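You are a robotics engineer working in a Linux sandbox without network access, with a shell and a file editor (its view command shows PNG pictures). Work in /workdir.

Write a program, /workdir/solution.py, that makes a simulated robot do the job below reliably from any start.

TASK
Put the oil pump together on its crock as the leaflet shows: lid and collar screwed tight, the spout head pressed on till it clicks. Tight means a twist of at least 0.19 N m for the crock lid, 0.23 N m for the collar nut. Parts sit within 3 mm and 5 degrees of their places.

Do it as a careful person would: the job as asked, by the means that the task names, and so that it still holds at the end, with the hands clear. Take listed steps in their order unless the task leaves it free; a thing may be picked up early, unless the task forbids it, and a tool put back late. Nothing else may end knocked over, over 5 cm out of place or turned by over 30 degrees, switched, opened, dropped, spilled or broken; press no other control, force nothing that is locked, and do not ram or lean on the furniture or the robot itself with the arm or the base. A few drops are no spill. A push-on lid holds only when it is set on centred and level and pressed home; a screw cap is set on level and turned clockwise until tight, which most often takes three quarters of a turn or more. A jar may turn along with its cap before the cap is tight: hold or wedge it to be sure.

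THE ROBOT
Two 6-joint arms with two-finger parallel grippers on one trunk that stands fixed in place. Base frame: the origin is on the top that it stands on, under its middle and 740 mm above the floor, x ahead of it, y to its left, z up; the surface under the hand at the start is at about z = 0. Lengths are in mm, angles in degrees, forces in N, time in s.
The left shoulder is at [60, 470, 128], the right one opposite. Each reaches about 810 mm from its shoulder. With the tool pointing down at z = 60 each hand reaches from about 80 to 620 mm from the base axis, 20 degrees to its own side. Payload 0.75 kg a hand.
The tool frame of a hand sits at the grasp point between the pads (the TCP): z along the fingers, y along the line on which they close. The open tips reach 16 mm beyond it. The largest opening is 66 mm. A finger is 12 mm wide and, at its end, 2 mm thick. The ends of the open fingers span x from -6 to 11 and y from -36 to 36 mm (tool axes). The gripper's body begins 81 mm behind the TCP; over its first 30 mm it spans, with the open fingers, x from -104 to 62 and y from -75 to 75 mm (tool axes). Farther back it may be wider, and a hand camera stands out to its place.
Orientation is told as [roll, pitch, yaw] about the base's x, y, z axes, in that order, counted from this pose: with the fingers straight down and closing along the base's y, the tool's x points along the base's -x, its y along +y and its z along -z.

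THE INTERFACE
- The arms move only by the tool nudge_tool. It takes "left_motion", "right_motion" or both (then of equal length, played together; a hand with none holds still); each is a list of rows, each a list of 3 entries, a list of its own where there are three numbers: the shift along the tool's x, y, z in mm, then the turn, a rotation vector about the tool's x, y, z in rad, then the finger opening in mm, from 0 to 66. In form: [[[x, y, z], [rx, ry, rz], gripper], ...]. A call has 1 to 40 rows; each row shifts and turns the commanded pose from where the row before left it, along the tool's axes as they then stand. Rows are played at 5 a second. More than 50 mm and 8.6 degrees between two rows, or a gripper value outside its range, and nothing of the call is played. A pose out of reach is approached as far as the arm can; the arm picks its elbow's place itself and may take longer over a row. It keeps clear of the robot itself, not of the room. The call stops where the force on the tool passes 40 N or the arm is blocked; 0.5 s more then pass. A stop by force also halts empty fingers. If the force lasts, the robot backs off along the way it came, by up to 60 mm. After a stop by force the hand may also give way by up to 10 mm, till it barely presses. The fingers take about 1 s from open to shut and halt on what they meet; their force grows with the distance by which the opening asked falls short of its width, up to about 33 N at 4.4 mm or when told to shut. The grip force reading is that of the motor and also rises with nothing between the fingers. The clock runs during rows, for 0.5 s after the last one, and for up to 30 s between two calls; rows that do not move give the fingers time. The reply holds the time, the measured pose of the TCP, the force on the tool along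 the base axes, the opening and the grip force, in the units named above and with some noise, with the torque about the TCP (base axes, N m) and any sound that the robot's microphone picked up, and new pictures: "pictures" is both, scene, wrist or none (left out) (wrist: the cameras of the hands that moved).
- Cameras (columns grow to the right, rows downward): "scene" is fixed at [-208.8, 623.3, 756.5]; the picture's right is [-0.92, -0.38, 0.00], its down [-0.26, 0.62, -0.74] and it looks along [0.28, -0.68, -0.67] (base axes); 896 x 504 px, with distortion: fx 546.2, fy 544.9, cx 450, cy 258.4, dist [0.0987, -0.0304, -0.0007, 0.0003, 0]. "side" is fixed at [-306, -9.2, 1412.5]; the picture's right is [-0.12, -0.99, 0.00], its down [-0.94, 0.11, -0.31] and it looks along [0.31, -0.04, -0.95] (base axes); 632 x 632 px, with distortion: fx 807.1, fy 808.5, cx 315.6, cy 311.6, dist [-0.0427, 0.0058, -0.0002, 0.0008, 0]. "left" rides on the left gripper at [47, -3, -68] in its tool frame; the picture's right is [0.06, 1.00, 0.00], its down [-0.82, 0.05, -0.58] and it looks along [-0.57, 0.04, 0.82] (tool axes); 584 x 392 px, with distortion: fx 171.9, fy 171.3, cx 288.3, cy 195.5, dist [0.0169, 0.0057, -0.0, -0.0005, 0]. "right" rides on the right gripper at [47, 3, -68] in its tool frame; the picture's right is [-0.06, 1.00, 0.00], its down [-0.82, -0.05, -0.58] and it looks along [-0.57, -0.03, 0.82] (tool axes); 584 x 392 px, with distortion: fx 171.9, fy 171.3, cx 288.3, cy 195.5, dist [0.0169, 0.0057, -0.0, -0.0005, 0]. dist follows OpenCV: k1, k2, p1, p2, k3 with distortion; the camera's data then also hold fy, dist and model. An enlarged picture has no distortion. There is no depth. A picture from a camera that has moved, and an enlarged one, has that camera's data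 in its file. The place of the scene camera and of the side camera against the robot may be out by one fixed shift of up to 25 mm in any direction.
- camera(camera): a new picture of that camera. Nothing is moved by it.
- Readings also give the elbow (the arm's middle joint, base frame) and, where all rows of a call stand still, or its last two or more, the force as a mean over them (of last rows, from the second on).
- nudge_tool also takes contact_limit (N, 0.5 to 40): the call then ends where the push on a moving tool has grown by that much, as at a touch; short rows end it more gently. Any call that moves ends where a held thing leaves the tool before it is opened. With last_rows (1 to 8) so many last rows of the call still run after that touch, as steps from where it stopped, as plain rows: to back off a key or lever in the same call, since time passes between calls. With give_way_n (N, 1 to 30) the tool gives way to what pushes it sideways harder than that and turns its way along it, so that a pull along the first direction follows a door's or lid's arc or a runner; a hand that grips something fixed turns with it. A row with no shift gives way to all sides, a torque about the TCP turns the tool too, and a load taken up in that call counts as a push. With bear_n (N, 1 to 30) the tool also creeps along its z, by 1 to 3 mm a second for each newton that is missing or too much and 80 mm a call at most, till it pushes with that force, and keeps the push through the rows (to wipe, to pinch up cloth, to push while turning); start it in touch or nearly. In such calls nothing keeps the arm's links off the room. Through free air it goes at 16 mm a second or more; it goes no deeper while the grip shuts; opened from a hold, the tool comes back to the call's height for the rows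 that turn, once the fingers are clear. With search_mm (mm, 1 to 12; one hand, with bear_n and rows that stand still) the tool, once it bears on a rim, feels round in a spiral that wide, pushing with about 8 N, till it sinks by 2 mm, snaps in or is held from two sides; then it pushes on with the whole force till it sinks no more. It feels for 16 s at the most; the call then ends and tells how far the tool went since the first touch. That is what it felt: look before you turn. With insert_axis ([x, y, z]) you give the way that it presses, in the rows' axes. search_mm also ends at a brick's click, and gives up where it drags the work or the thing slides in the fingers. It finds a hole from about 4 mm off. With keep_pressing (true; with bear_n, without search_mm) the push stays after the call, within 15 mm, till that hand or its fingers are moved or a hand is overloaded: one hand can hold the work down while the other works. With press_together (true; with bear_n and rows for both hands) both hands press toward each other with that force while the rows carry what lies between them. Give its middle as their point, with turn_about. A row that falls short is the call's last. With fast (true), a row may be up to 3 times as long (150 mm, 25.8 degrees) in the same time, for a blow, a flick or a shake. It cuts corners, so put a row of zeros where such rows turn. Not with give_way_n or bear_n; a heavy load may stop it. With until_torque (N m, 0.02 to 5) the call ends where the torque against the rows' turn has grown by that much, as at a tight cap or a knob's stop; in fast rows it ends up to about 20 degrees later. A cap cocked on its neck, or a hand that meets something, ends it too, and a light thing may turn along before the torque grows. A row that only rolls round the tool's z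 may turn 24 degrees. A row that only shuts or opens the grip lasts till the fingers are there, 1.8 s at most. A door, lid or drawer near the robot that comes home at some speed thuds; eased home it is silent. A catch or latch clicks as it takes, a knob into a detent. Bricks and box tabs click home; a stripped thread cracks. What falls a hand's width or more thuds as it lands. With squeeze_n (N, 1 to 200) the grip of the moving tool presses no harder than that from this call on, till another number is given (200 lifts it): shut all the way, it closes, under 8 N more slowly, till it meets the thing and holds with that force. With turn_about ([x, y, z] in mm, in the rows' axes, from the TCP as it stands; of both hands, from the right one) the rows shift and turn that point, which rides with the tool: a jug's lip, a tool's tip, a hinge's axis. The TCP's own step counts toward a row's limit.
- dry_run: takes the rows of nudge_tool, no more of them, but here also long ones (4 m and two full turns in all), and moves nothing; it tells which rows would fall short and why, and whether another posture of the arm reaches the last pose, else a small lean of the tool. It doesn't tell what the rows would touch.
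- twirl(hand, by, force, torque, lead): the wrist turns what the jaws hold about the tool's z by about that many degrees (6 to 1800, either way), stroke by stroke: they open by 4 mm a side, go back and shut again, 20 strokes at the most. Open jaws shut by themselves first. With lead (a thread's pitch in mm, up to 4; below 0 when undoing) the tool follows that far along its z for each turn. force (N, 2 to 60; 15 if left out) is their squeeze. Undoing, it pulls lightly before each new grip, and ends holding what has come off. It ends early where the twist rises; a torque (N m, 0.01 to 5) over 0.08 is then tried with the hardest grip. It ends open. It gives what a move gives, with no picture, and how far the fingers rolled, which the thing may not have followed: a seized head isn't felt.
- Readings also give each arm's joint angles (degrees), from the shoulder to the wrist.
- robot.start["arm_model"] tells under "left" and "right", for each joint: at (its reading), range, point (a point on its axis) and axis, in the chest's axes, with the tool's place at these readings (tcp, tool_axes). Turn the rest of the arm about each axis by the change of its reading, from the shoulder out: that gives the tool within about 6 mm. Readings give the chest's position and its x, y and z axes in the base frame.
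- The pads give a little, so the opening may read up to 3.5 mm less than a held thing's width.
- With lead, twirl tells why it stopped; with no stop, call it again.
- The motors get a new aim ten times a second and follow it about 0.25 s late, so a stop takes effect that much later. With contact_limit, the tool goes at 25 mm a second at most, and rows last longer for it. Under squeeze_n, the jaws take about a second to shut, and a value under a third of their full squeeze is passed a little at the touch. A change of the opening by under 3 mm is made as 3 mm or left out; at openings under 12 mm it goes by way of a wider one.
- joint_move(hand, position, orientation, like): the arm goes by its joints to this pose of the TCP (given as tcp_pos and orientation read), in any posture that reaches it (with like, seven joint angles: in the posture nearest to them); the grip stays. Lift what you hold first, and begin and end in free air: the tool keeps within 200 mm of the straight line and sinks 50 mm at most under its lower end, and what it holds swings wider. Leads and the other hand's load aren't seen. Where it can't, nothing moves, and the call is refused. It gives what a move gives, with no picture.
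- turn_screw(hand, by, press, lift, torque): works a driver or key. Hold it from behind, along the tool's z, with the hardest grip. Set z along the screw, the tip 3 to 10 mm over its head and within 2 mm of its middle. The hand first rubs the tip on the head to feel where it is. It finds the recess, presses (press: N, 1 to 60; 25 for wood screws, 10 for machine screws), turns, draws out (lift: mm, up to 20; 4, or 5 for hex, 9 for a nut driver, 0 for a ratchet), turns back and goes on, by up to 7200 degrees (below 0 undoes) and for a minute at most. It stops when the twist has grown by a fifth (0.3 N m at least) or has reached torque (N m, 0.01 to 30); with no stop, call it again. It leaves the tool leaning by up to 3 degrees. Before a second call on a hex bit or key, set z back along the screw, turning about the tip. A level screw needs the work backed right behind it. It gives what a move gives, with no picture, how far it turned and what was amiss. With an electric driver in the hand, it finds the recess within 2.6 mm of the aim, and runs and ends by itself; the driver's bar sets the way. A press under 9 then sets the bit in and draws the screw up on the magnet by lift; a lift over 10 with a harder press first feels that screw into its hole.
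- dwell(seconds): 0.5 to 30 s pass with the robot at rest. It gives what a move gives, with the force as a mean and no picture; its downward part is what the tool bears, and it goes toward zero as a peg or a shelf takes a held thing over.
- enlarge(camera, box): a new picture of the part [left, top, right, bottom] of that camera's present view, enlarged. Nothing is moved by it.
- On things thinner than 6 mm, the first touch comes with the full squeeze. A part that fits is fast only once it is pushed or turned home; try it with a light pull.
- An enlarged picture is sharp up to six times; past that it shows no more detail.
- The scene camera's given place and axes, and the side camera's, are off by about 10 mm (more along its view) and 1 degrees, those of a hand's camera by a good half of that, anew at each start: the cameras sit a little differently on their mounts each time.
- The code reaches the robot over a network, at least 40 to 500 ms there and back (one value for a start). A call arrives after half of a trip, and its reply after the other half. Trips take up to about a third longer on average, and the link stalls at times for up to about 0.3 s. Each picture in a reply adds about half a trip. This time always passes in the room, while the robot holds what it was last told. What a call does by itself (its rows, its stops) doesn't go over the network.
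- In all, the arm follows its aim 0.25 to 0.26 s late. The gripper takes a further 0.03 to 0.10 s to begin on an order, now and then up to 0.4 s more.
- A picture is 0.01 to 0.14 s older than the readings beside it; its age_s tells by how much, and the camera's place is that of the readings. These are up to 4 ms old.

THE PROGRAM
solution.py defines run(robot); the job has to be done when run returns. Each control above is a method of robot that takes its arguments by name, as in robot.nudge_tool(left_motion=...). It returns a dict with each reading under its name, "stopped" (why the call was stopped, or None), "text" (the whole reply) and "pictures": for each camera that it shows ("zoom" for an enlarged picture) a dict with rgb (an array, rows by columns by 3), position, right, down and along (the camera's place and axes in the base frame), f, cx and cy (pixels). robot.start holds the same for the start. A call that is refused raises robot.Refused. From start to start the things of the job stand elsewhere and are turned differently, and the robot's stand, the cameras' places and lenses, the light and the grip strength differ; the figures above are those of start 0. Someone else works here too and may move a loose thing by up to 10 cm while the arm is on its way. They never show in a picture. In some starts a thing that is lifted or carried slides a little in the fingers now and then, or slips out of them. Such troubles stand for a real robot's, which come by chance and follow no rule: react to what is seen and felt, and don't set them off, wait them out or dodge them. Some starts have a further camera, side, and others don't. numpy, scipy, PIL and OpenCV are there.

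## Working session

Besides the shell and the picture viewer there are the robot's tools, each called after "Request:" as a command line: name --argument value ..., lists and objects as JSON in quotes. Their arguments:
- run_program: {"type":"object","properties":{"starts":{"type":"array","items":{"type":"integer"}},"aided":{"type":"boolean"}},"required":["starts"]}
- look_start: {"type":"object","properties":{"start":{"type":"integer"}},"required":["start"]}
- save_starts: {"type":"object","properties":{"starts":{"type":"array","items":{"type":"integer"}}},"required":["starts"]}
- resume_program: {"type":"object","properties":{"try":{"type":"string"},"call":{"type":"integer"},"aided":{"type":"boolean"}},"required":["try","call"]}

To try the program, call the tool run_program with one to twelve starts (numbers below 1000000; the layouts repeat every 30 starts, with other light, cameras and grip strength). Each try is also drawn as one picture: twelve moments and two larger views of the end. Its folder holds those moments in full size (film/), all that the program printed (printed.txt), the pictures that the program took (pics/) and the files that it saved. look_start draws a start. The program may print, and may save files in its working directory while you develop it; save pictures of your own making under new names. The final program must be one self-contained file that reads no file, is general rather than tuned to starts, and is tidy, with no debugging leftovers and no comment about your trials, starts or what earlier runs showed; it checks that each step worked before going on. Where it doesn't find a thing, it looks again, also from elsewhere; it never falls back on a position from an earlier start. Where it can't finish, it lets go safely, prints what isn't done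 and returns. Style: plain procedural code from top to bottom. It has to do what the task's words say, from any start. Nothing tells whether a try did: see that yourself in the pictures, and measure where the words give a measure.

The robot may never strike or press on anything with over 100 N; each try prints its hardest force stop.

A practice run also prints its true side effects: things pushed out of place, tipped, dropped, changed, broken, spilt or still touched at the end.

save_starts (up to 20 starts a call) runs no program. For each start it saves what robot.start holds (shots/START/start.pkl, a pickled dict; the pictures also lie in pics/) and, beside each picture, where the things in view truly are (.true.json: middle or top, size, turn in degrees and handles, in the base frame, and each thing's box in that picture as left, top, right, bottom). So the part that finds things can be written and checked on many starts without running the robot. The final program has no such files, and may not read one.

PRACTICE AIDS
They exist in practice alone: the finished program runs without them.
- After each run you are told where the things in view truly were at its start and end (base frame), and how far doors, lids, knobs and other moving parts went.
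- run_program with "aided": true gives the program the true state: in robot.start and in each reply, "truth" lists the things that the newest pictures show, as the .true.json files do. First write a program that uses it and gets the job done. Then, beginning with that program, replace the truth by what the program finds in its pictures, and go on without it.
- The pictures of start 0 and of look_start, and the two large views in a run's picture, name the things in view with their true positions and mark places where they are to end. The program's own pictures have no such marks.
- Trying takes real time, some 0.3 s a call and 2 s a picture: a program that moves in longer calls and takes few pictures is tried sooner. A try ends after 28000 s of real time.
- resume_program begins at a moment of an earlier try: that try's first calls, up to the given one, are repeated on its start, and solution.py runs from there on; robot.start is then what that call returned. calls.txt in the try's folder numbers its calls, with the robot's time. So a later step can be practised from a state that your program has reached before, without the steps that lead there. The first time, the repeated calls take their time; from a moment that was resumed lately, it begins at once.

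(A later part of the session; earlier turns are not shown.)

View /workdir/runs/014_start1/sheet.png

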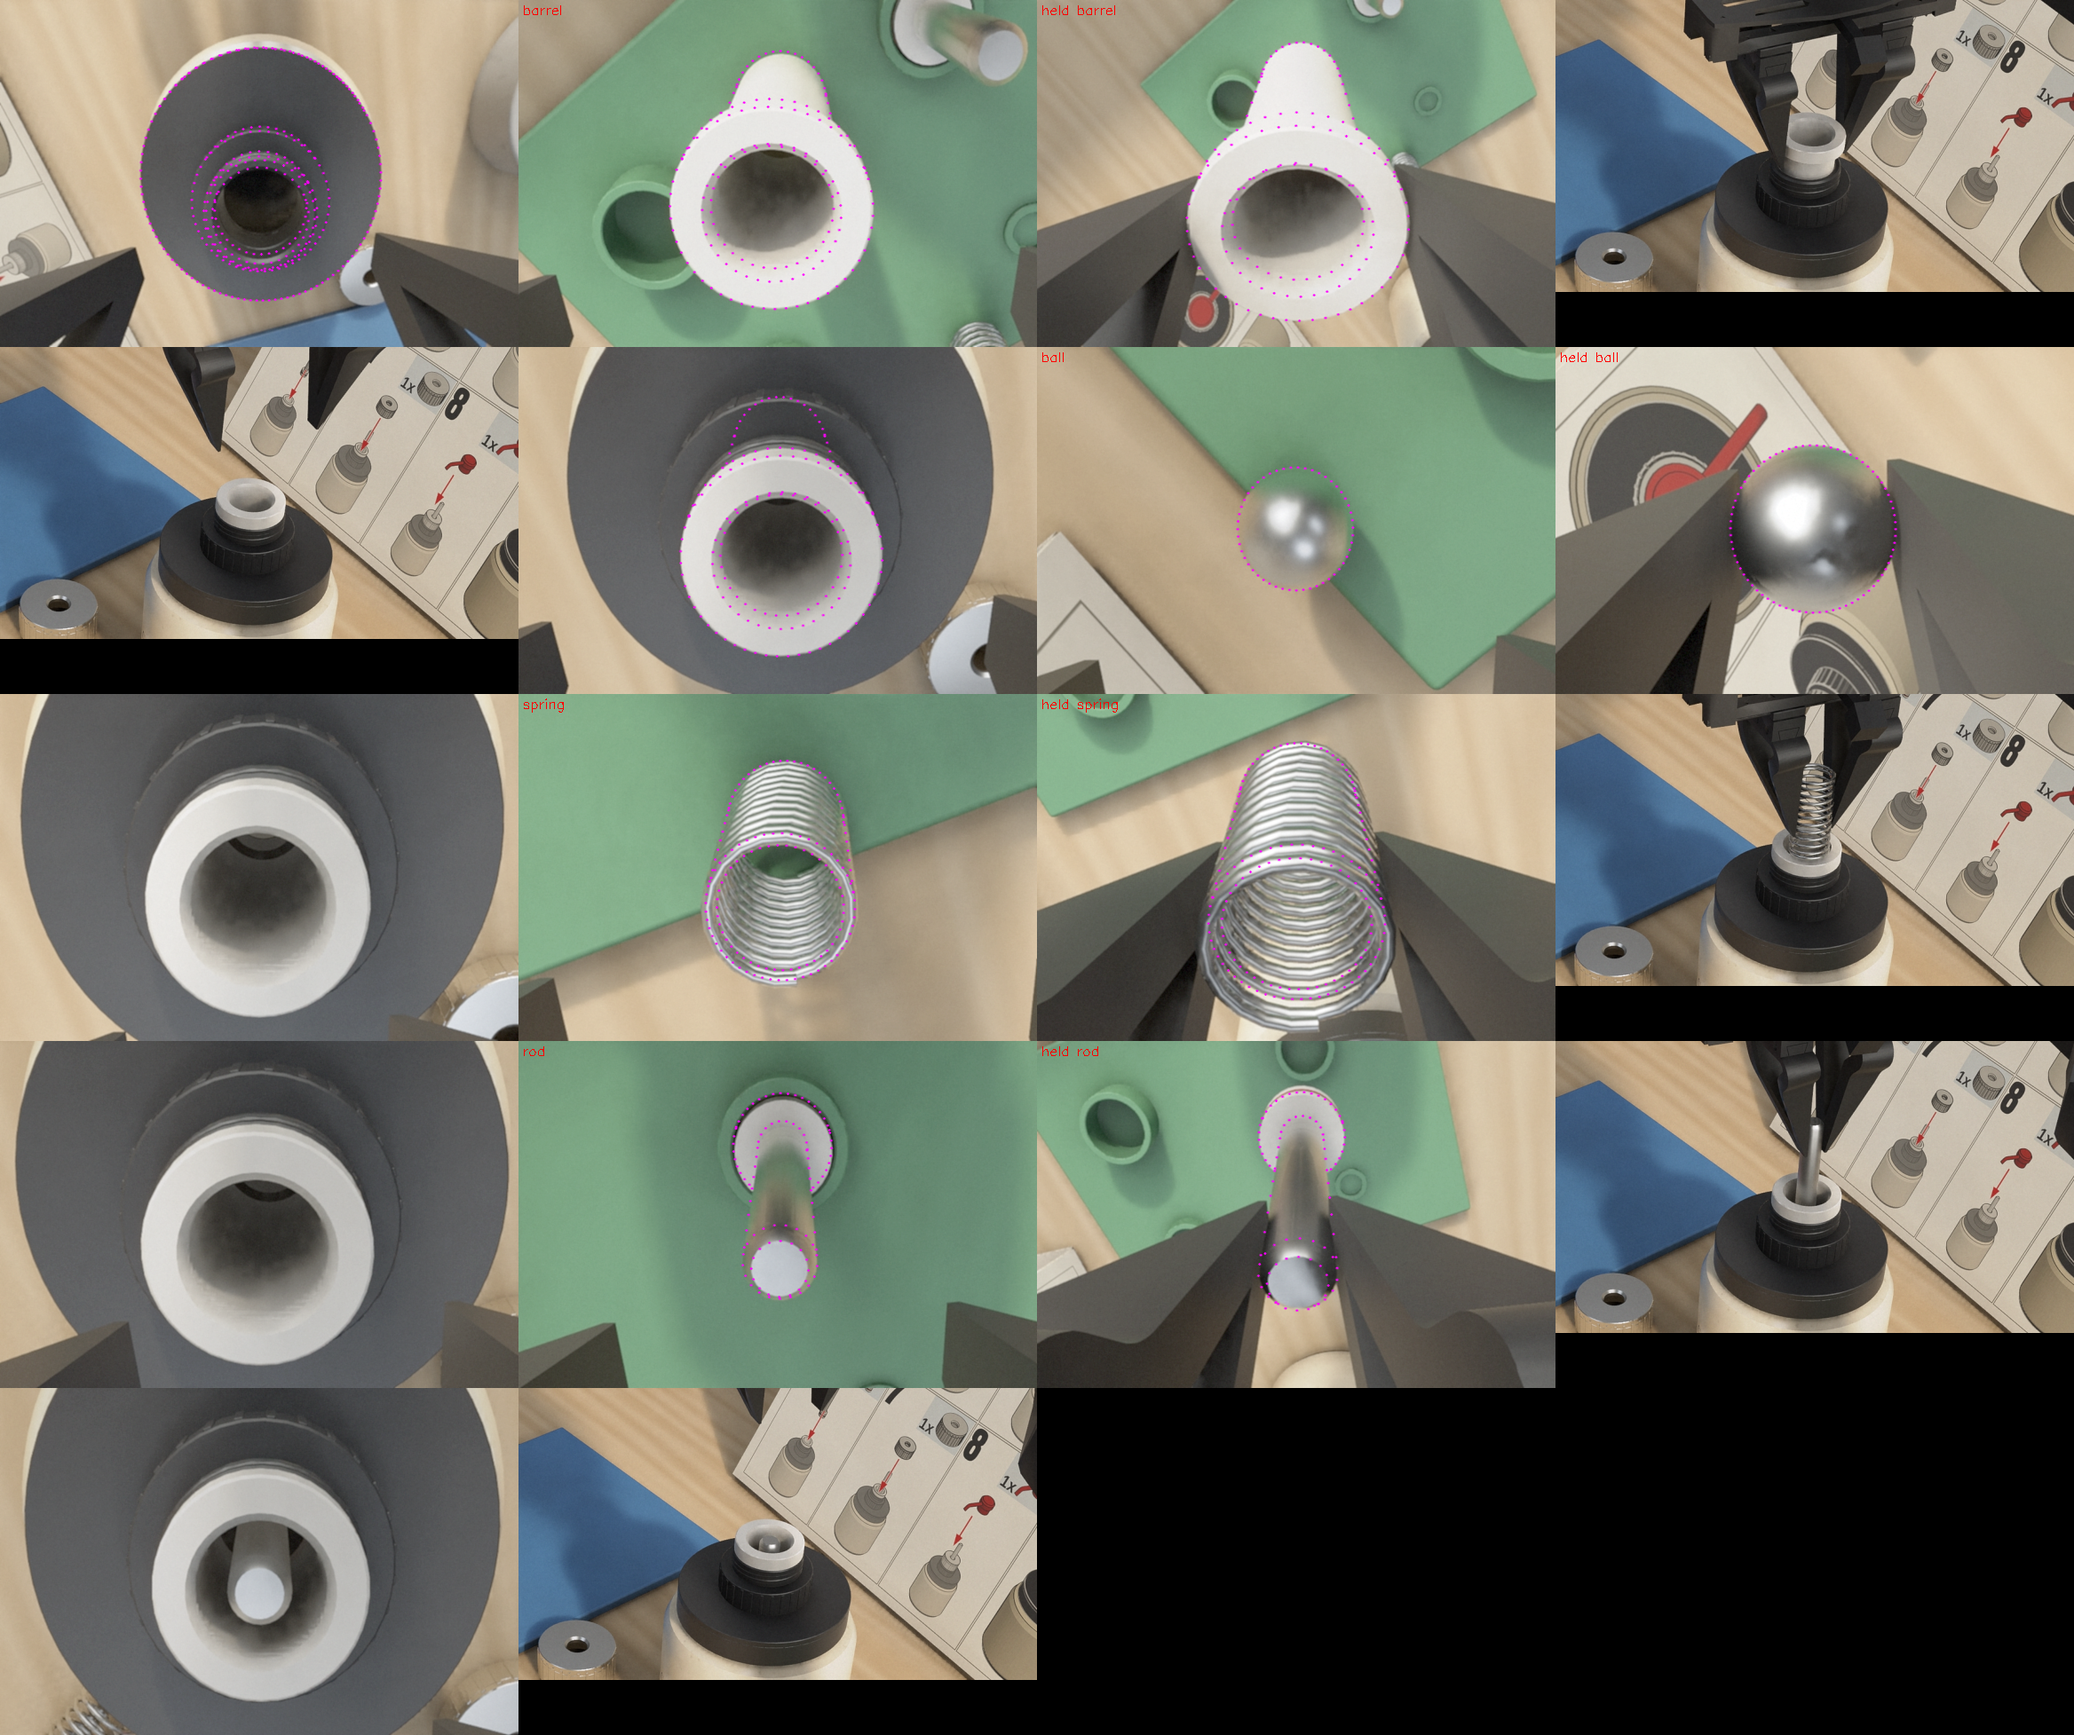

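```bash
cd /workdir; ls; wc -l src/*.py dev.py off.py solution.py; cat src/a_geo.py src/b_view.py
```

```text
__pycache__
build.py
cal6.pkl
camfit.py
camfit1.pkl
camfit3.pkl
dev.py
fing.pkl
fitlab.py
kinfit.py
lib.py
meas.py
mont.py
off.py
pics
runs
sheet.py
shots
sim1.py
solution.py
src
start0
t.py
t2.py
t3.py
t4.py
t5.py
t6.py
t7.py
t8.py
t9.py
tab.py
v
  152 src/a_geo.py
  279 src/b_view.py
   23 src/c_shapes.py
   72 src/d_calib.py
  157 src/e_move.py
   98 dev.py
   83 off.py
   33 solution.py
  897 total
import cv2
import numpy as np
from scipy.spatial.transform import Rotation

UP = np.array([0.0, 0.0, 1.0])
SIDE = {"left": 1, "right": -1}
OTHER = {"left": "right", "right": "left"}


# ---------------------------------------------------------------- geometry

def unit(v):
    return np.asarray(v, float) / (np.linalg.norm(v, axis=-1, keepdims=True) + 1e-12)


def angle(a, b):
    return np.degrees(np.arccos(np.clip(unit(a) @ unit(b), -1, 1)))


def heading(degrees):
    return np.array([np.cos(np.radians(degrees)), np.sin(np.radians(degrees)), 0.0])


def bearing(v):
    return np.degrees(np.arctan2(v[1], v[0]))


def wrap(degrees):
    return (degrees + 180) % 360 - 180


def frame(position=(0, 0, 0), rotation=None):
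    pose = np.eye(4)
    pose[:3, 3] = position
    if rotation is not None:
        pose[:3, :3] = rotation
    return pose


def turn(vector):
    """The rotation matrix of a rotation vector in degrees."""
    return cv2.Rodrigues(np.radians(np.asarray(vector, float)))[0]


def turn_of(rotation):
    return np.degrees(Rotation.from_matrix(rotation).as_rotvec())


def turn_onto(a, b):
    """The shortest rotation that takes direction a to direction b."""
    return turn(unit(np.cross(a, b)) * angle(a, b))


def step(six):
    """A pose from a rotation vector and a shift."""
    return frame(six[3:6], turn(six[:3]))


def step_of(pose):
    return np.r_[turn_of(pose[:3, :3]), pose[:3, 3]]


def inverse(pose):
    return frame(-pose[:3, :3].T @ pose[:3, 3], pose[:3, :3].T)


def carry(pose, points):
    return np.asarray(points, float) @ pose[:3, :3].T + pose[:3, 3]


def shifted(pose, shift):
    return frame(shift) @ pose


def pointing(z, x):
    """Axes with the given z, and with x as near to the given one as can be."""
    z = unit(z)
    y = unit(np.cross(z, x))
    return np.c_[np.cross(y, z), y, z]


def tool_down(position, yaw, lean=0.0):
    """A tool pose with the fingers down, turned by yaw; lean tips them toward the camera's side."""
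    return frame(position, turn([0, 0, yaw]) @ turn([0, 180 + lean, 0]))


# ---------------------------------------------------------------- arm kinematics

def make_arm(start, hand):
    """The state of one arm: its geometry, its calibration and what it was last told."""
    model = start["arm_model"][hand]
    points = np.array(model["point"], float)
    upper, fore = points[3] - points[1], points[5] - points[3]
    picture = start["pictures"][hand]
    arm = {"name": hand, "side": SIDE[hand], "grip": 66.0, "load": None,
           "shoulder": points[1] + start["chest position"],
           "links": np.linalg.norm([upper, fore, model["tcp"] - points[5]], axis=1),
           "crook": angle(upper, UP) * np.sign(upper[:2] @ fore[:2]) - model["at"][1],
           "limits": np.array(model["range"], float)[[0, 1, 3, 4, 5, 6]],
           "lag": np.zeros(6), "offsets": np.zeros(6), "mount_error": np.zeros(6), "bias": np.zeros(3)}
    arm["lens"] = {"focal": picture["f"], "centre": np.array([picture["cx"], picture["cy"]]), "dist": None,
                   "size": np.array(picture["rgb"].shape[1::-1])}
    note_readings(arm, start)
    camera = camera_pose(picture)
    arm["mount"] = frame([47.2, -2.85 * SIDE[hand], -68.1], arm["read"][:3, :3].T @ camera[:3, :3])
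    arm["bias"] = arm["read"][:3, 3] - (camera @ inverse(arm["mount"]))[:3, 3]
    note_readings(arm, start)
    return arm


def note_readings(arm, reply):
    hand = arm["name"]
    rotation = Rotation.from_euler("xyz", reply[hand + "_orientation"], degrees=True).as_matrix()
    arm["read"] = frame(reply[hand + "_tcp_pos"] - arm["bias"], rotation @ turn([0, 180, 0]))
    arm["joints"] = joints_for(arm, arm["read"], np.array(reply[hand + "_joint angles"])[[0, 1, 3, 4, 5, 6]])
    arm["width"] = reply[hand + "_gripper_width"]
    arm["force"] = np.array(reply[hand + "_force"], float)


def arm_points(arm, joints):
    """The elbow, the wrist and the tool's pose at these joint angles."""
    mirror = -arm["side"]
    upper, fore, hand = arm["links"]
    base = turn([0, 0, mirror * joints[0]])
    forearm = base @ turn([0, joints[1] + joints[2], 0])
    elbow = arm["shoulder"] + upper * (base @ turn([0, joints[1] + arm["crook"], 0]))[:, 2]
    wrist = elbow + fore * forearm[:, 2]
    tool = forearm @ turn([0, 0, mirror * joints[3]]) @ turn([0, joints[4], 0]) @ turn([0, 0, mirror * joints[5]])
    return elbow, wrist, frame(wrist + hand * tool[:, 2], tool)


def joints_for(arm, pose, near=None):
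    """The joint angles for a tool pose, with the wrist bent down unless near says otherwise."""
    mirror = -arm["side"]
    upper, fore, hand = arm["links"]
    wrist = pose[:3, 3] - hand * pose[:3, 2] - arm["shoulder"]
    reach = np.linalg.norm(wrist)
    corner = np.degrees(np.arccos(np.clip([(upper ** 2 + reach ** 2 - fore ** 2) / (2 * upper * reach),
                                           (reach ** 2 - upper ** 2 - fore ** 2) / (2 * upper * fore)], -1, 1)))
    lift = angle(wrist, UP) - corner[0] - arm["crook"]
    bend = corner[1] + arm["crook"]
    rest = (turn([0, 0, bearing(wrist)]) @ turn([0, lift + bend, 0])).T @ pose[:3, :3]
    joints = np.array([mirror * bearing(wrist), lift, bend, mirror * bearing(rest[:, 2]), angle(rest[:, 2], UP),
                       mirror * bearing([-rest[2, 0], rest[2, 1]])])
    if near is not None and abs(wrap(joints[3] - near[3])) > 90:
        joints[3:] = wrap(joints[3] + 180), -joints[4], wrap(joints[5] + 180)
    return joints


def true_tool(arm, joints=None):
    """Where the tool truly is at these readings of the joints."""
    return arm_points(arm, (arm["joints"] if joints is None else joints) + arm["offsets"])[2]


# ---------------------------------------------------------------- pictures

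def camera_pose(picture):
    return frame(picture["position"], pointing(picture["along"], picture["right"]))


def make_view(picture, arm=None):
    """A picture with its lens and, from a hand's camera, the arm's state when it was taken."""
    view = {"log": np.log(picture["rgb"].astype(np.float32) + 15), "given": camera_pose(picture), "maps": {},
            "focal": np.array([picture["f"], picture.get("fy", picture["f"])], float),
            "centre": np.array([picture["cx"], picture["cy"]], float), "dist": picture.get("dist"),
            "arm": arm, "width": None, "slack": np.zeros(6)}
    if arm is not None:
        view["joints"] = joints_for(arm, view["given"] @ inverse(arm["mount"]), arm["joints"])
        view["width"] = arm["width"]
    return view


def camera_on_tool(arm):
    return arm["mount"] @ step(arm["mount_error"])


def eye_pose(view):
    """The calibrated pose of a view's camera."""
    if view["arm"] is None:
        return view["given"] @ step(view["slack"])
    return true_tool(view["arm"], view["joints"] + view["slack"]) @ camera_on_tool(view["arm"])


def project(view, points):
    """The pixels of points that are given in the camera's frame."""
    xy = points[..., :2] / np.maximum(points[..., 2:], 1.0)
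    if view["dist"] is not None:
        k1, k2, p1, p2, k3 = view["dist"]
        x, y = xy[..., 0], xy[..., 1]
        r2 = np.minimum(x * x + y * y, 2.0 if view["arm"] is None else 5.0)
        xy = xy * (1 + r2 * (k1 + r2 * (k2 + r2 * k3)))[..., None] + np.stack(
            [2 * p1 * x * y + p2 * (r2 + 2 * x * x), p1 * (r2 + 2 * y * y) + 2 * p2 * x * y], -1)
    return xy * view["focal"] + view["centre"]


def sample(image, pixels):
    """The image at these pixels; zero outside it."""
    pixels = np.clip(pixels, -9, 9999).astype(np.float32)
    count = pixels.size // 2
    grid = np.pad(pixels.reshape(-1, 2), ((0, 256 - count % 256), (0, 0))).reshape(-1, 256, 2)
    values = cv2.remap(image, grid, None, cv2.INTER_LINEAR).reshape((-1,) + image.shape[2:])
    return values[:count].reshape(pixels.shape[:-1] + image.shape[2:])


def ramp(values, low, high):
    return np.clip((values - low) / (high - low), 0, 1).astype(np.float32)


def free_map(view):
    """1 where the picture shows the room, 0 where the hand's own fingers are."""
    free = np.ones(view["log"].shape[:2], np.uint8)
    if view["width"] is not None:
        tool = inverse(camera_on_tool(view["arm"]))
        for sign in (-1, 1):
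            corners = (FINGER + [0, view["width"] / 2, 0]) * [1, sign, 1]
            pixels = project(dict(view, dist=None), carry(tool, corners))
            cv2.fillConvexPoly(free, cv2.convexHull(np.clip(pixels, -9000, 9000).astype(np.int32)), 0)
    return cv2.erode(free, np.ones((7, 7)), borderValue=0).astype(np.float32)


def colour_map(view, kind):
    """How much each pixel looks like the given kind of surface, from 0 to 1."""
    red, green, blue = np.moveaxis(layer(view, "log", 0.8), -1, 0)
    if kind == "green":
        return ramp(green - red, -0.15, 0.3) * ramp(green - blue, -0.05, 0.1)
    if kind == "blue":
        return ramp(blue - red, -0.25, 0.45) * ramp(blue - green, -0.15, 0.05)
    if kind == "red":
        return ramp(red - green, 0.35, 0.7)
    return (np.float32(5.6) - np.maximum(np.maximum(red, green), blue)) / 2


def layer(view, kind, blur=0.0):
    """A map that is derived from a picture, kept for further use."""
    key = (kind, round(blur, 1))
    if key not in view["maps"]:
        if blur > 0:
            view["maps"][key] = cv2.GaussianBlur(layer(view, kind), (0, 0), key[1])
        elif kind == "log":
            return view["log"]
        else:
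            view["maps"][key] = free_map(view) if kind == "free" else colour_map(view, kind)
    return view["maps"][key]


# ---------------------------------------------------------------- outlines of the things

def lathe(profile, faint=()):
    """A solid of revolution from its section (radius, height); the circles in faint show no edge."""
    profile = np.array(profile, float)
    inside = np.zeros((int(profile[:, 1].max() * 4) + 9, int(profile[:, 0].max() * 4) + 5), np.uint8)
    cv2.fillPoly(inside, [np.round((profile + [0, 1]) * 64).astype(np.int32)], 1, shift=4)
    inside = cv2.erode(inside, np.ones((3, 3), np.uint8), borderType=cv2.BORDER_REPLICATE) > 0
    return {"kind": "lathe", "profile": profile, "faint": faint, "inside": inside, "cue": "log", "bounds": profile.max(0),
            "size": float(np.hypot(2 * profile[:, 0].max(), profile[:, 1].max()))}


def hidden_by(shape, points, eye):
    """Which points lie behind or in a solid of revolution; all in the solid's frame."""
    way = unit(eye - points)
    nearest = np.maximum(-((points - [0, 0, shape["profile"][:, 1].max() / 2]) * way).sum(1) - shape["size"] / 2, 0)
    distance = nearest[:, None] + np.r_[np.arange(0.8, 6, 0.8), np.arange(6, shape["size"], 2.0)]
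    ray = points[:, None] + way[:, None] * distance[..., None]
    rows, columns = shape["inside"].shape
    row = np.clip((ray[..., 2] * 4 + 4.5).astype(int), 0, rows - 1)
    column = np.clip((np.hypot(ray[..., 0], ray[..., 1]) * 4 + 0.5).astype(int), 0, columns - 1)
    return shape["inside"][row, column].any(1)


def lathe_outline(shape, eye, gap):
    """The circles and the flanks of a solid of revolution that can be seen from the eye."""
    profile, points, tangents = shape["profile"], [], []
    for index, (radius, height) in enumerate(profile):
        if radius > 0 and index not in shape["faint"]:
            around = np.linspace(0, 2 * np.pi, max(16, int(2 * np.pi * radius / gap)), endpoint=False)
            points.append(np.c_[radius * np.cos(around), radius * np.sin(around), height + 0 * around])
            tangents.append(np.c_[-np.sin(around), np.cos(around), 0 * around])
    for (r0, z0), (r1, z1) in zip(profile[:-1], profile[1:]):
        if z1 - z0 < 2:
            continue
        cosine = (r0 + (r1 - r0) / (z1 - z0) * (eye[2] - z0)) / (np.hypot(eye[0], eye[1]) + 1e-6)
        if abs(cosine) < 1:
            count = max(1, int((z1 - z0) / gap * np.hypot(*unit(eye - [0, 0, z0])[:2])))
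            for sign in (-1, 1):
                out = heading(bearing(eye) + sign * np.degrees(np.arccos(cosine)))
                along = (r1 - r0) * out + (z1 - z0) * UP
                points.append(r0 * out + z0 * UP + np.outer((np.arange(count) + 0.5) / count, along))
                tangents.append(np.tile(unit(along), (count, 1)))
    points, tangents = np.vstack(points), np.vstack(tangents)
    seen = ~hidden_by(shape, points, eye)
    return points[seen], tangents[seen]


def board_outline(shape, eye, gap):
    """A board's outline against the table, counterclockwise; its edges are rounded."""
    points, tangents = [], []
    for index in range(4):
        out, along = heading(90 * index), heading(90 * index + 90)
        half, length = shape["half"][index % 2] - BOARD_ROUNDING, shape["half"][1 - index % 2] - 6
        height = BOARD_ROUNDING if eye @ out > half else BOARD_TOP - BOARD_ROUNDING
        middle = half * out + height * UP
        middle = middle + BOARD_ROUNDING * unit(np.cross(along, eye - middle))
        steps = np.arange(-length, length, 2 * gap)
        points.append(middle + np.outer(steps, along))
        tangents.append(np.tile(along, (len(steps), 1)))
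    return np.vstack(points), np.vstack(tangents)


def along_lines(lines, gap):
    """Points and directions along straight lines, each given by its two ends."""
    counts = [max(1, int(np.linalg.norm(end - begin) / gap)) for begin, end in lines]
    return (np.vstack([begin + np.outer((np.arange(n) + 0.5) / n, end - begin) for (begin, end), n in zip(lines, counts)]),
            np.vstack([np.tile(unit(end - begin), (n, 1)) for (begin, end), n in zip(lines, counts)]))


def finger_outline(shape, gap):
    """The edges of both fingers that the hand's camera sees against the room, counterclockwise."""
    corners = FINGER + [0, shape["width"] / 2, 0]
    chain = np.array([0.6 * corners[2] + 0.4 * corners[6], corners[2], corners[0], corners[1],
                      0.6 * corners[1] + 0.4 * corners[5]])
    mirrored = chain[::-1] * [1, -1, 1]
    return along_lines(list(zip(chain[:-1], chain[1:])) + list(zip(mirrored[:-1], mirrored[1:])), gap)


def ball_outline(shape, eye, gap):
    radius = shape["radius"]
    axes = pointing(eye - radius * UP, [1, 0.1, 0])
    around = np.linspace(0, 2 * np.pi, max(16, int(2 * np.pi * radius / gap)), endpoint=False)
    rim = np.c_[np.cos(around), np.sin(around), 0 * around + radius / np.linalg.norm(eye - radius * UP)]
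    return radius * (UP + unit(rim) @ axes.T), np.cross(UP, rim) @ axes.T


def tube_outline(shape, eye, gap):
    """The flanks of the spout's tube."""
    lines = []
    for begin, end in zip(shape["tube"][:-1], shape["tube"][1:]):
        aside = shape["bore"] * unit(np.cross(end - begin, eye - begin))
        lines += [(begin + aside, end + aside), (end - aside, begin - aside)]
    points, tangents = along_lines(lines, gap)
    seen = ~hidden_by(shape, points, eye)
    return points[seen], tangents[seen]


def outline(shape, eye, gap):
    """Points on a thing's visible edges and the edges' directions, in the thing's frame."""
    if shape["kind"] == "board":
        return board_outline(shape, eye, gap)
    if shape["kind"] == "fingers":
        return finger_outline(shape, gap)
    if shape["kind"] == "ball":
        return ball_outline(shape, eye, gap)
    parts = [lathe_outline(shape, eye, gap)] + ([tube_outline(shape, eye, gap)] if "tube" in shape else [])
    return np.vstack([part[0] for part in parts]), np.vstack([part[1] for part in parts])


# ---------------------------------------------------------------- fitting outlines to pictures

def edge_profiles(view, shape, seen_at, reach, hiders=()):
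    """The edge strength across a thing's outline, as far as reach (mm) to either side of it."""
    eye = inverse(seen_at)[:3, 3]
    pixel = np.linalg.norm(eye) / view["focal"][0]
    points, tangents = outline(shape, eye, max(1.0, 4 * pixel, reach / 3))
    local = carry(seen_at, points)
    pixels = project(view, local)
    keep = (local[:, 2] > 15) & (sample(layer(view, "free"), pixels) > 0.99)
    for other, other_at in hiders:
        keep[keep] = ~hidden_by(other, carry(inverse(other_at), local[keep]), inverse(other_at)[:3, 3])
    if keep.sum() < 6:
        return None
    points, tangents, local, pixels = points[keep], tangents[keep], local[keep], pixels[keep]
    motion = np.stack([project(view, local + 0.1 * axis) - pixels for axis in seen_at[:3, :3].T], 1) * 10
    along = unit(np.einsum("nk,nkj->nj", tangents, motion))
    across = np.c_[-along[:, 1], along[:, 0]]
    pull = np.einsum("nkj,nj->nk", motion, across)
    scale = np.median(np.linalg.norm(pull, axis=1))
    spacing = max(0.5, max(reach * scale, 3.0) / 12)
    offsets = np.arange(-25, 26) * spacing
    image = layer(view, shape["cue"], 2 ** np.round(np.log2(max(spacing, 1.0))) * 0.8)
    lines = pixels[:, None] + across[:, None] * offsets[:, None]
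    values = sum(sample(image, lines + shift * along[:, None]) for shift in (-1.7, 0, 1.7)) / 3
    change = values[:, 2:] - values[:, :-2]
    strength = np.linalg.norm(change, axis=2) if change.ndim == 3 else np.maximum(-0.3 * change, 0)
    strength *= sample(layer(view, "free"), lines)[:, 1:-1] > 0.99
    before, peak, after = strength[:, :-2], strength[:, 1:-1], strength[:, 2:]
    is_peak = (peak > before) & (peak >= after) & (before > 0) & (after > 0)
    places = offsets[2:-2] + spacing * 0.5 * (before - after) / np.minimum(before - 2 * peak + after, -1e-9) * is_peak
    return {"jacobian": np.c_[np.radians(np.cross(points, pull)), pull], "places": places, "pixels": pixels,
            "worth": is_peak * peak ** 2 / (peak ** 2 + 0.035 ** 2), "spread": max(reach * scale, 1.2),
            "noise": max(0.5, 0.15 * scale, 0.2 * reach * scale), "points": points, "across": across}


def nearest_edges(edges, moved, spread):
    """For each outline point, the place and the weight of the edge that suits it best."""
    weights = edges["worth"] * np.exp(-0.5 * ((edges["places"] - moved[:, None]) / spread) ** 2)
    rows, best = np.arange(len(moved)), weights.argmax(1)
    return edges["places"][rows, best], weights[rows, best]


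def fit_edges(pairs, place, deviations, reaches, values=None):
    """Finds the values with which the things' outlines lie on the pictures' edges.

    pairs lists (view, shape, hiders), and place(values) gives each shape's pose in its view's
    camera. The values are drawn toward zero by their standard deviations. Returns the values
    and, for each pair, the share of the outline that found an edge and the count of its points."""
    deviations = np.asarray(deviations, float)
    values = np.zeros(len(deviations)) if values is None else values.copy()
    for reach in reaches:
        poses = place(values)
        back = [inverse(pose) for pose in poses]
        slopes = np.zeros((len(pairs), 6, len(values)))
        for index in range(len(values)):
            moved = np.array(back) @ np.array(place(values + 1e-3 * (np.arange(len(values)) == index)))
            slopes[:, :3, index] = np.degrees(moved[:, [2, 0, 1], [1, 2, 0]]) * 1e3
            slopes[:, 3:, index] = moved[:, :3, 3] * 1e3
        found = [edge_profiles(view, shape, pose, reach * shape.get("closeness", 1), hiders)
                 for (view, shape, hiders), pose in zip(pairs, poses)]
        change, support = np.zeros(len(values)), np.zeros((len(pairs), 2))
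        for narrowing in (1.0, 0.85, 0.7, 0.6, 0.5, 0.5):
            matrix, vector = np.diag(deviations ** -2), -values / deviations ** 2
            for index, (edges, slope) in enumerate(zip(found, slopes)):
                if edges is not None:
                    jacobian = edges["jacobian"]
                    places, weights = nearest_edges(edges, jacobian @ (slope @ change), edges["spread"] * narrowing)
                    support[index] = weights.mean(), len(weights)
                    weighted = jacobian.T * weights / edges["noise"] ** 2
                    matrix += slope.T @ (weighted @ jacobian) @ slope
                    vector += slope.T @ (weighted @ places)
            change = np.linalg.solve(matrix, vector)
        values += change
    place(values)
    return values, support
```

```bash
cd /workdir; cat src/c_shapes.py src/d_calib.py src/e_move.py
```

```text
# ---------------------------------------------------------------- the things and the gripper

BOARD_TOP, BOARD_ROUNDING = 8.0, 1.5
FINGER = np.array([[8.5, 0, 16], [-1.4, 0, 16], [8.5, 1.56, 16], [-1.4, 1.56, 16],
                   [22.7, 0, -55], [-14, 0, -55], [22.7, 33.1, -55], [-14, 33.1, -55]])
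SHAPES = {
    "blue": {"kind": "board", "half": (130, 100), "cue": "blue"},
    "green": {"kind": "board", "half": (120, 90), "cue": "green"},
    "crock": lathe([(0, 0), (54, 0), (54, 3), (58, 5), (58, 82), (55.2, 89.2), (45.8, 92.8), (46.2, 106), (44.2, 108),
                    (40, 108), (39, 89.5), (50, 80), (50, 10), (0, 10)], (1, 2, 11, 12)),
    "lid": lathe([(47, 0), (51, 0), (51.3, 14.4), (50.9, 17.5), (27.2, 18), (26.9, 33), (20.5, 32.5), (20.6, 44.9),
                  (19.6, 46), (17.4, 46), (17.7, 36), (17, 12), (47, 12)], (0, 11, 12)),
    "collar": lathe([(21, 0), (25.2, 0), (25.2, 22.5), (8.2, 22.5), (6.6, 20.7), (6.6, 18.7), (21, 18)], (0, 6)),
    "barrel": lathe([(0, 0), (12.6, 0), (15.6, 4), (15.6, 112.5), (20, 112.5), (20, 120), (13.7, 120), (12.4, 116),
                     (12.4, 10), (0, 10)], (8,)),
    "rod": lathe([(0, 0), (12, 0), (12, 11), (6, 11), (6, 92), (4.5, 95), (0, 95)], (1,)),
    "spring": lathe([(10.2, 0), (12, 0), (12, 52), (10.2, 52)], (0,)),
    "ball": {"kind": "ball", "radius": 9.0, "cue": "log", "bounds": (9.0, 18.0)},
    "spout": dict(lathe([(0, 0), (16, 0), (16, 12), (22, 17), (22, 29), (18, 33), (0, 33)]),
                  tube=np.array([[22, 0, 24], [68, 0, 24], [74, 0, 21], [79, 0, 12.0]]), bore=4.2),
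}


# ---------------------------------------------------------------- calibration

BOARD_OF = {"left": "blue", "right": "green"}


def table_map(views, kind, xs, ys, height):
    """A map of the table from above: the mean of a layer over the views that show each place."""
    grid = np.stack(np.broadcast_arrays(xs[None], ys[:, None], height), -1)
    total, count = 0, 0
    for view in views:
        local = carry(inverse(eye_pose(view)), grid)
        pixels = project(view, local)
        seen = sample(layer(view, "free"), pixels) * (local[..., 2] > 20)
        total, count = total + seen * sample(layer(view, kind), pixels), count + seen
    return total / (count + 0.01)


def rough_board(views, name):
    """The place on the table where a board's colour fills its rectangle best."""
    xs, ys = np.arange(-200, 600, 5.0), np.arange(-650, 650, 5.0)
    colour = table_map(views, name, xs, ys, BOARD_TOP)
    colour = (colour / (np.percentile(colour, 98) + 0.01) - 0.4).astype(np.float32)
    patch = np.stack(np.broadcast_arrays(np.arange(-165, 166, 5)[None], np.arange(-165, 166, 5)[:, None], 0), -1)
    best = (-np.inf, None)
    for yaw in range(-90, 90, 3):
        inside = (np.abs((patch @ turn([0, 0, yaw]))[..., :2]) < SHAPES[name]["half"]).all(-1)
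        _, score, _, (column, row) = cv2.minMaxLoc(cv2.filter2D(colour, -1, np.float32(inside / inside.sum())))
        if score > best[0]:
            best = (score, frame([xs[column], ys[row], 0], turn([0, 0, yaw])))
    return best[1]


def finger_view(views):
    """The fingers against a plain ground: the brighter end of what each pixel showed in these views."""
    view = dict(views[0], log=np.percentile([view["log"] for view in views], 70, axis=0).astype(np.float32))
    return dict(view, maps={}, width=None), {"kind": "fingers", "width": np.mean([view["width"] for view in views])}


def calibrate(world, views):
    """Finds each arm's joint offsets, its camera's seat and the boards from the survey's pictures."""
    arms = list(world["arms"].values())
    fingers = [finger_view([view for view in views if view["arm"] is arm]) for arm in arms]
    for arm, (view, shape) in zip(arms, fingers):
        def place_camera(values):
            arm["mount_error"] = values
            return [inverse(camera_on_tool(arm))]
        fit_edges([(view, dict(shape, cue="dark"), ())], place_camera, [0.4] * 3 + [5] * 3, [12, 8, 5, 3, 2, 1, 0.5])
    for view in views:
        view["maps"] = {}
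    boards = {BOARD_OF[arm["name"]]: rough_board([view for view in views if view["arm"] is arm], BOARD_OF[arm["name"]])
              for arm in arms}

    def place(values):
        for arm, part in zip(arms, values[6:30].reshape(2, 12)):
            arm["offsets"], arm["mount_error"] = part[:6], part[6:]
        for (name, pose), (yaw, x, y) in zip(boards.items(), values[:6].reshape(2, 3)):
            world["things"][name] = pose @ step([0, 0, yaw, x, y, 0])
        for view, slack in zip(views, values[30:].reshape(-1, 6)):
            view["slack"] = slack
        eyes = [inverse(eye_pose(view)) for view in views]
        return [eye @ world["things"][name] for eye in eyes for name in boards] + [inverse(camera_on_tool(arm)) for arm in arms]

    pairs = [(view, SHAPES[name], ()) for view in views for name in boards]
    pairs += [(view, dict(shape, cue="dark", closeness=0.1), ()) for view, shape in fingers]
    deviations = np.r_[[5, 30, 30] * 2, [0.5, 0.7, 0.7, 2.5, 1.5, 2.5, 0.5, 0.5, 0.5, 5, 5, 5] * 2]
    values = np.r_[np.zeros(6), np.ravel([(np.zeros(6), arm["mount_error"]) for arm in arms])]
    values, _ = fit_edges(pairs, place, deviations, [35, 28, 20, 12, 8, 5, 3, 2], values)
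    deviations = np.r_[deviations, [0.1, 0.1, 0.1, 0.2, 0.2, 0.2] * len(views)]
    values, support = fit_edges(pairs, place, deviations, [2, 1.5, 1, 0.7], np.r_[values, np.zeros(6 * len(views))])
    return support


# ---------------------------------------------------------------- moving the arms

FRICTION = np.array([0.08, 0.45, 0.14, 0.05, 0.06, 0.08])
RELUCTANCE = np.array([0.5, 1.0, 0.5, 0.5, 0.5, 0.1])


def act(world, control, **arguments):
    """Calls one of the robot's controls and notes the readings that it gives."""
    reply = getattr(world["robot"], control)(**arguments)
    for arm in world["arms"].values():
        note_readings(arm, reply)
    return reply


def reading_for(arm, pose, near=None):
    """The joint readings at which the tool truly has this pose."""
    return joints_for(arm, pose, near) - arm["offsets"]


def row(move, grip):
    return [move[:3, 3].tolist(), np.radians(turn_of(move[:3, :3])).tolist(), float(np.clip(grip, 0, 66))]


def pause(grip, count):
    return [row(np.eye(4), grip)] * count


def rows_through(arm, goals, pace):
    """Rows along straight lines through these true poses, turning the way that the joints allow."""
    rows, joints, here = [], arm["joints"], arm["read"]
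    for goal in goals:
        final = reading_for(arm, goal)
        begin, end = here[:3, 3], arm_points(arm, final)[2][:3, 3]
        turns = [arm_points(arm, joints + share * (final - joints))[2][:3, :3] for share in np.linspace(0, 1, 9)]
        sweep = 8 * max(np.linalg.norm(turn_of(a.T @ b)) for a, b in zip(turns, turns[1:]))
        count = int(max(np.linalg.norm(end - begin) / pace, sweep / 8)) + 1
        for share in np.arange(1, count + 1) / count:
            pose = frame(begin + share * (end - begin), arm_points(arm, joints + share * (final - joints))[2][:3, :3])
            rows.append(row(inverse(here) @ pose, arm["grip"]))
            here = pose
        arm["lag"] = np.clip(arm["lag"] + final - joints, -FRICTION, FRICTION)
        joints = final
    return rows


def play(world, rows, **options):
    """Plays rows for one hand or both, in as many calls as it takes; ends at the first stop."""
    count = max(map(len, rows.values()))
    rows = {hand: own + pause(world["arms"][hand]["grip"], count - len(own)) for hand, own in rows.items()}
    for first in range(0, count, 40):
        reply = act(world, "nudge_tool", pictures="none", **options,
                    **{hand + "_motion": own[first:first + 40] for hand, own in rows.items()})
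        if reply["stopped"]:
            break
    return reply


def move(world, arm, *goals, pace=35, **options):
    return play(world, {arm["name"]: rows_through(arm, goals, pace) + pause(arm["grip"], 1)}, **options)


def jog(world, arm, change, **options):
    """Turns the joints by a little; each joint's aim is first taken through its band of friction."""
    lag = np.where(np.abs(change) > 0.04, np.sign(change) * FRICTION, 0.7 * arm["lag"])
    aim, before = change + lag - arm["lag"], arm["joints"]
    reply = play(world, {arm["name"]: [row(inverse(arm["read"]) @ arm_points(arm, before + aim)[2], arm["grip"])]
                         + pause(arm["grip"], 1)}, **options)
    moved = arm["joints"] - before
    arm["lag"] = np.where(np.abs(moved) > 0.15, np.sign(moved) * FRICTION, np.clip(lag + change - moved, -FRICTION, FRICTION))
    return reply


def miss(arm, goal, held, joints=None):
    """How far a frame that rides with the tool is from its goal: a turn and a shift, in the goal's axes."""
    return step_of(inverse(goal) @ true_tool(arm, joints) @ held)


def correction(arm, goal, held, slack):
    """The small change of the joints that best takes a frame on the tool to its goal."""
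    error = miss(arm, goal, held)
    slopes = np.array([miss(arm, goal, held, arm["joints"] + 0.01 * axis) - error for axis in np.eye(6)]).T * 100
    scaled = np.vstack([slopes / slack[:, None], np.diag(RELUCTANCE)])
    return -np.linalg.lstsq(scaled, np.r_[error / slack, np.zeros(6)], rcond=None)[0]


def settle(world, arm, goal, held=np.eye(4), across=0.5, along=1.5, tries=10):
    """Creeps up on a goal until it is met within so many mm across and along the goal's z."""
    slack = np.array([0.5, 0.5, 1.0, 0.15, 0.15, along / 2])
    for count in range(tries):
        error = miss(arm, goal, held)
        if np.hypot(*error[3:5]) < across * (1 + count / tries) and abs(error[5]) < along and np.abs(error[:3]).max() < 1.5:
            return True
        if jog(world, arm, correction(arm, goal, held, slack))["stopped"]:
            break
    return False


def set_grip(world, arm, opening, **options):
    arm["grip"] = opening
    return play(world, {arm["name"]: pause(opening, 2)}, **options)


def look(world, arm, box):
    reply = world["robot"].enlarge(camera=arm["name"], box=[int(round(edge)) for edge in box])
    return make_view(reply["pictures"]["zoom"], arm)


def look_at(world, arm, points):
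    """An enlarged picture from a hand's camera that holds these points of the room."""
    lens = arm["lens"]
    pixels = project(lens, carry(inverse(true_tool(arm) @ camera_on_tool(arm)), points))
    low, high = np.clip([pixels.min(0), pixels.max(0)], 0, lens["size"])
    size = lens["size"] * np.clip(((high - low) / lens["size"]).max(), 1 / 6, 1)
    corner = np.clip((low + high - size) / 2, 0, lens["size"] - size)
    return look(world, arm, np.r_[corner, corner + size])


def around(name, pose, margin):
    """Points that enclose a thing with a margin."""
    radius, height = SHAPES[name]["bounds"]
    ring = np.array([(radius + margin) * heading(degrees) for degrees in range(0, 360, 30)])
    return carry(pose, np.vstack([ring, ring + height * UP] + [SHAPES[name].get("tube", ring)]))


def refit(views, name, pose, deviations, reaches, hiders=()):
    """Fits one thing to these views, from a pose near the true one; it turns about its middle."""
    middle = frame(SHAPES[name]["bounds"][1] / 2 * UP)
    eyes = [inverse(eye_pose(view)) for view in views]
    pairs = [(view, SHAPES[name], [(SHAPES[other], eye @ at) for other, at in hiders]) for view, eye in zip(views, eyes)]
    values, support = fit_edges(pairs, lambda values: [eye @ pose @ middle @ step(values) @ inverse(middle) for eye in eyes],
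                                deviations, reaches)
    return pose @ middle @ step(values) @ inverse(middle), support[:, 0] @ support[:, 1] / (support[:, 1].sum() + 5)


SURVEY = [((190, 260, 270), (0, 0, 0)), ((170, 330, 250), (0, 0, -90)), ((120, 220, 250), (0, 0, -150)),
          ((160, 220, 250), (25, 0, -45)), ((170, 170, 250), (0, -20, 0)), ((170, 200, 250), (0, 0, -90)),
          ((170, 200, 250), (0, 20, -60))]
WIDE = (120, 0, 464, 230)


def mirrored(arm, position, angles):
    """A pose that is given for the left hand, for either hand."""
    side = arm["side"]
    rotation = Rotation.from_euler("xyz", np.multiply(angles, [side, 1, side]), degrees=True).as_matrix()
    return frame(np.multiply(position, [1, side, 1]), rotation @ turn([0, 180, 0]))


def survey(world):
    """Takes both hands over their sides of the table; returns the pictures."""
    arms, views = world["arms"].values(), []
    play(world, {arm["name"]: rows_through(arm, [mirrored(arm, (260, 200, 290), (0, 0, 0))], 35) for arm in arms})
    for position, angles in SURVEY:
        play(world, {arm["name"]: rows_through(arm, [mirrored(arm, position, angles)], 35) + pause(66, 2) for arm in arms})
        views += [look(world, arm, WIDE) for arm in arms]
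    return views
```

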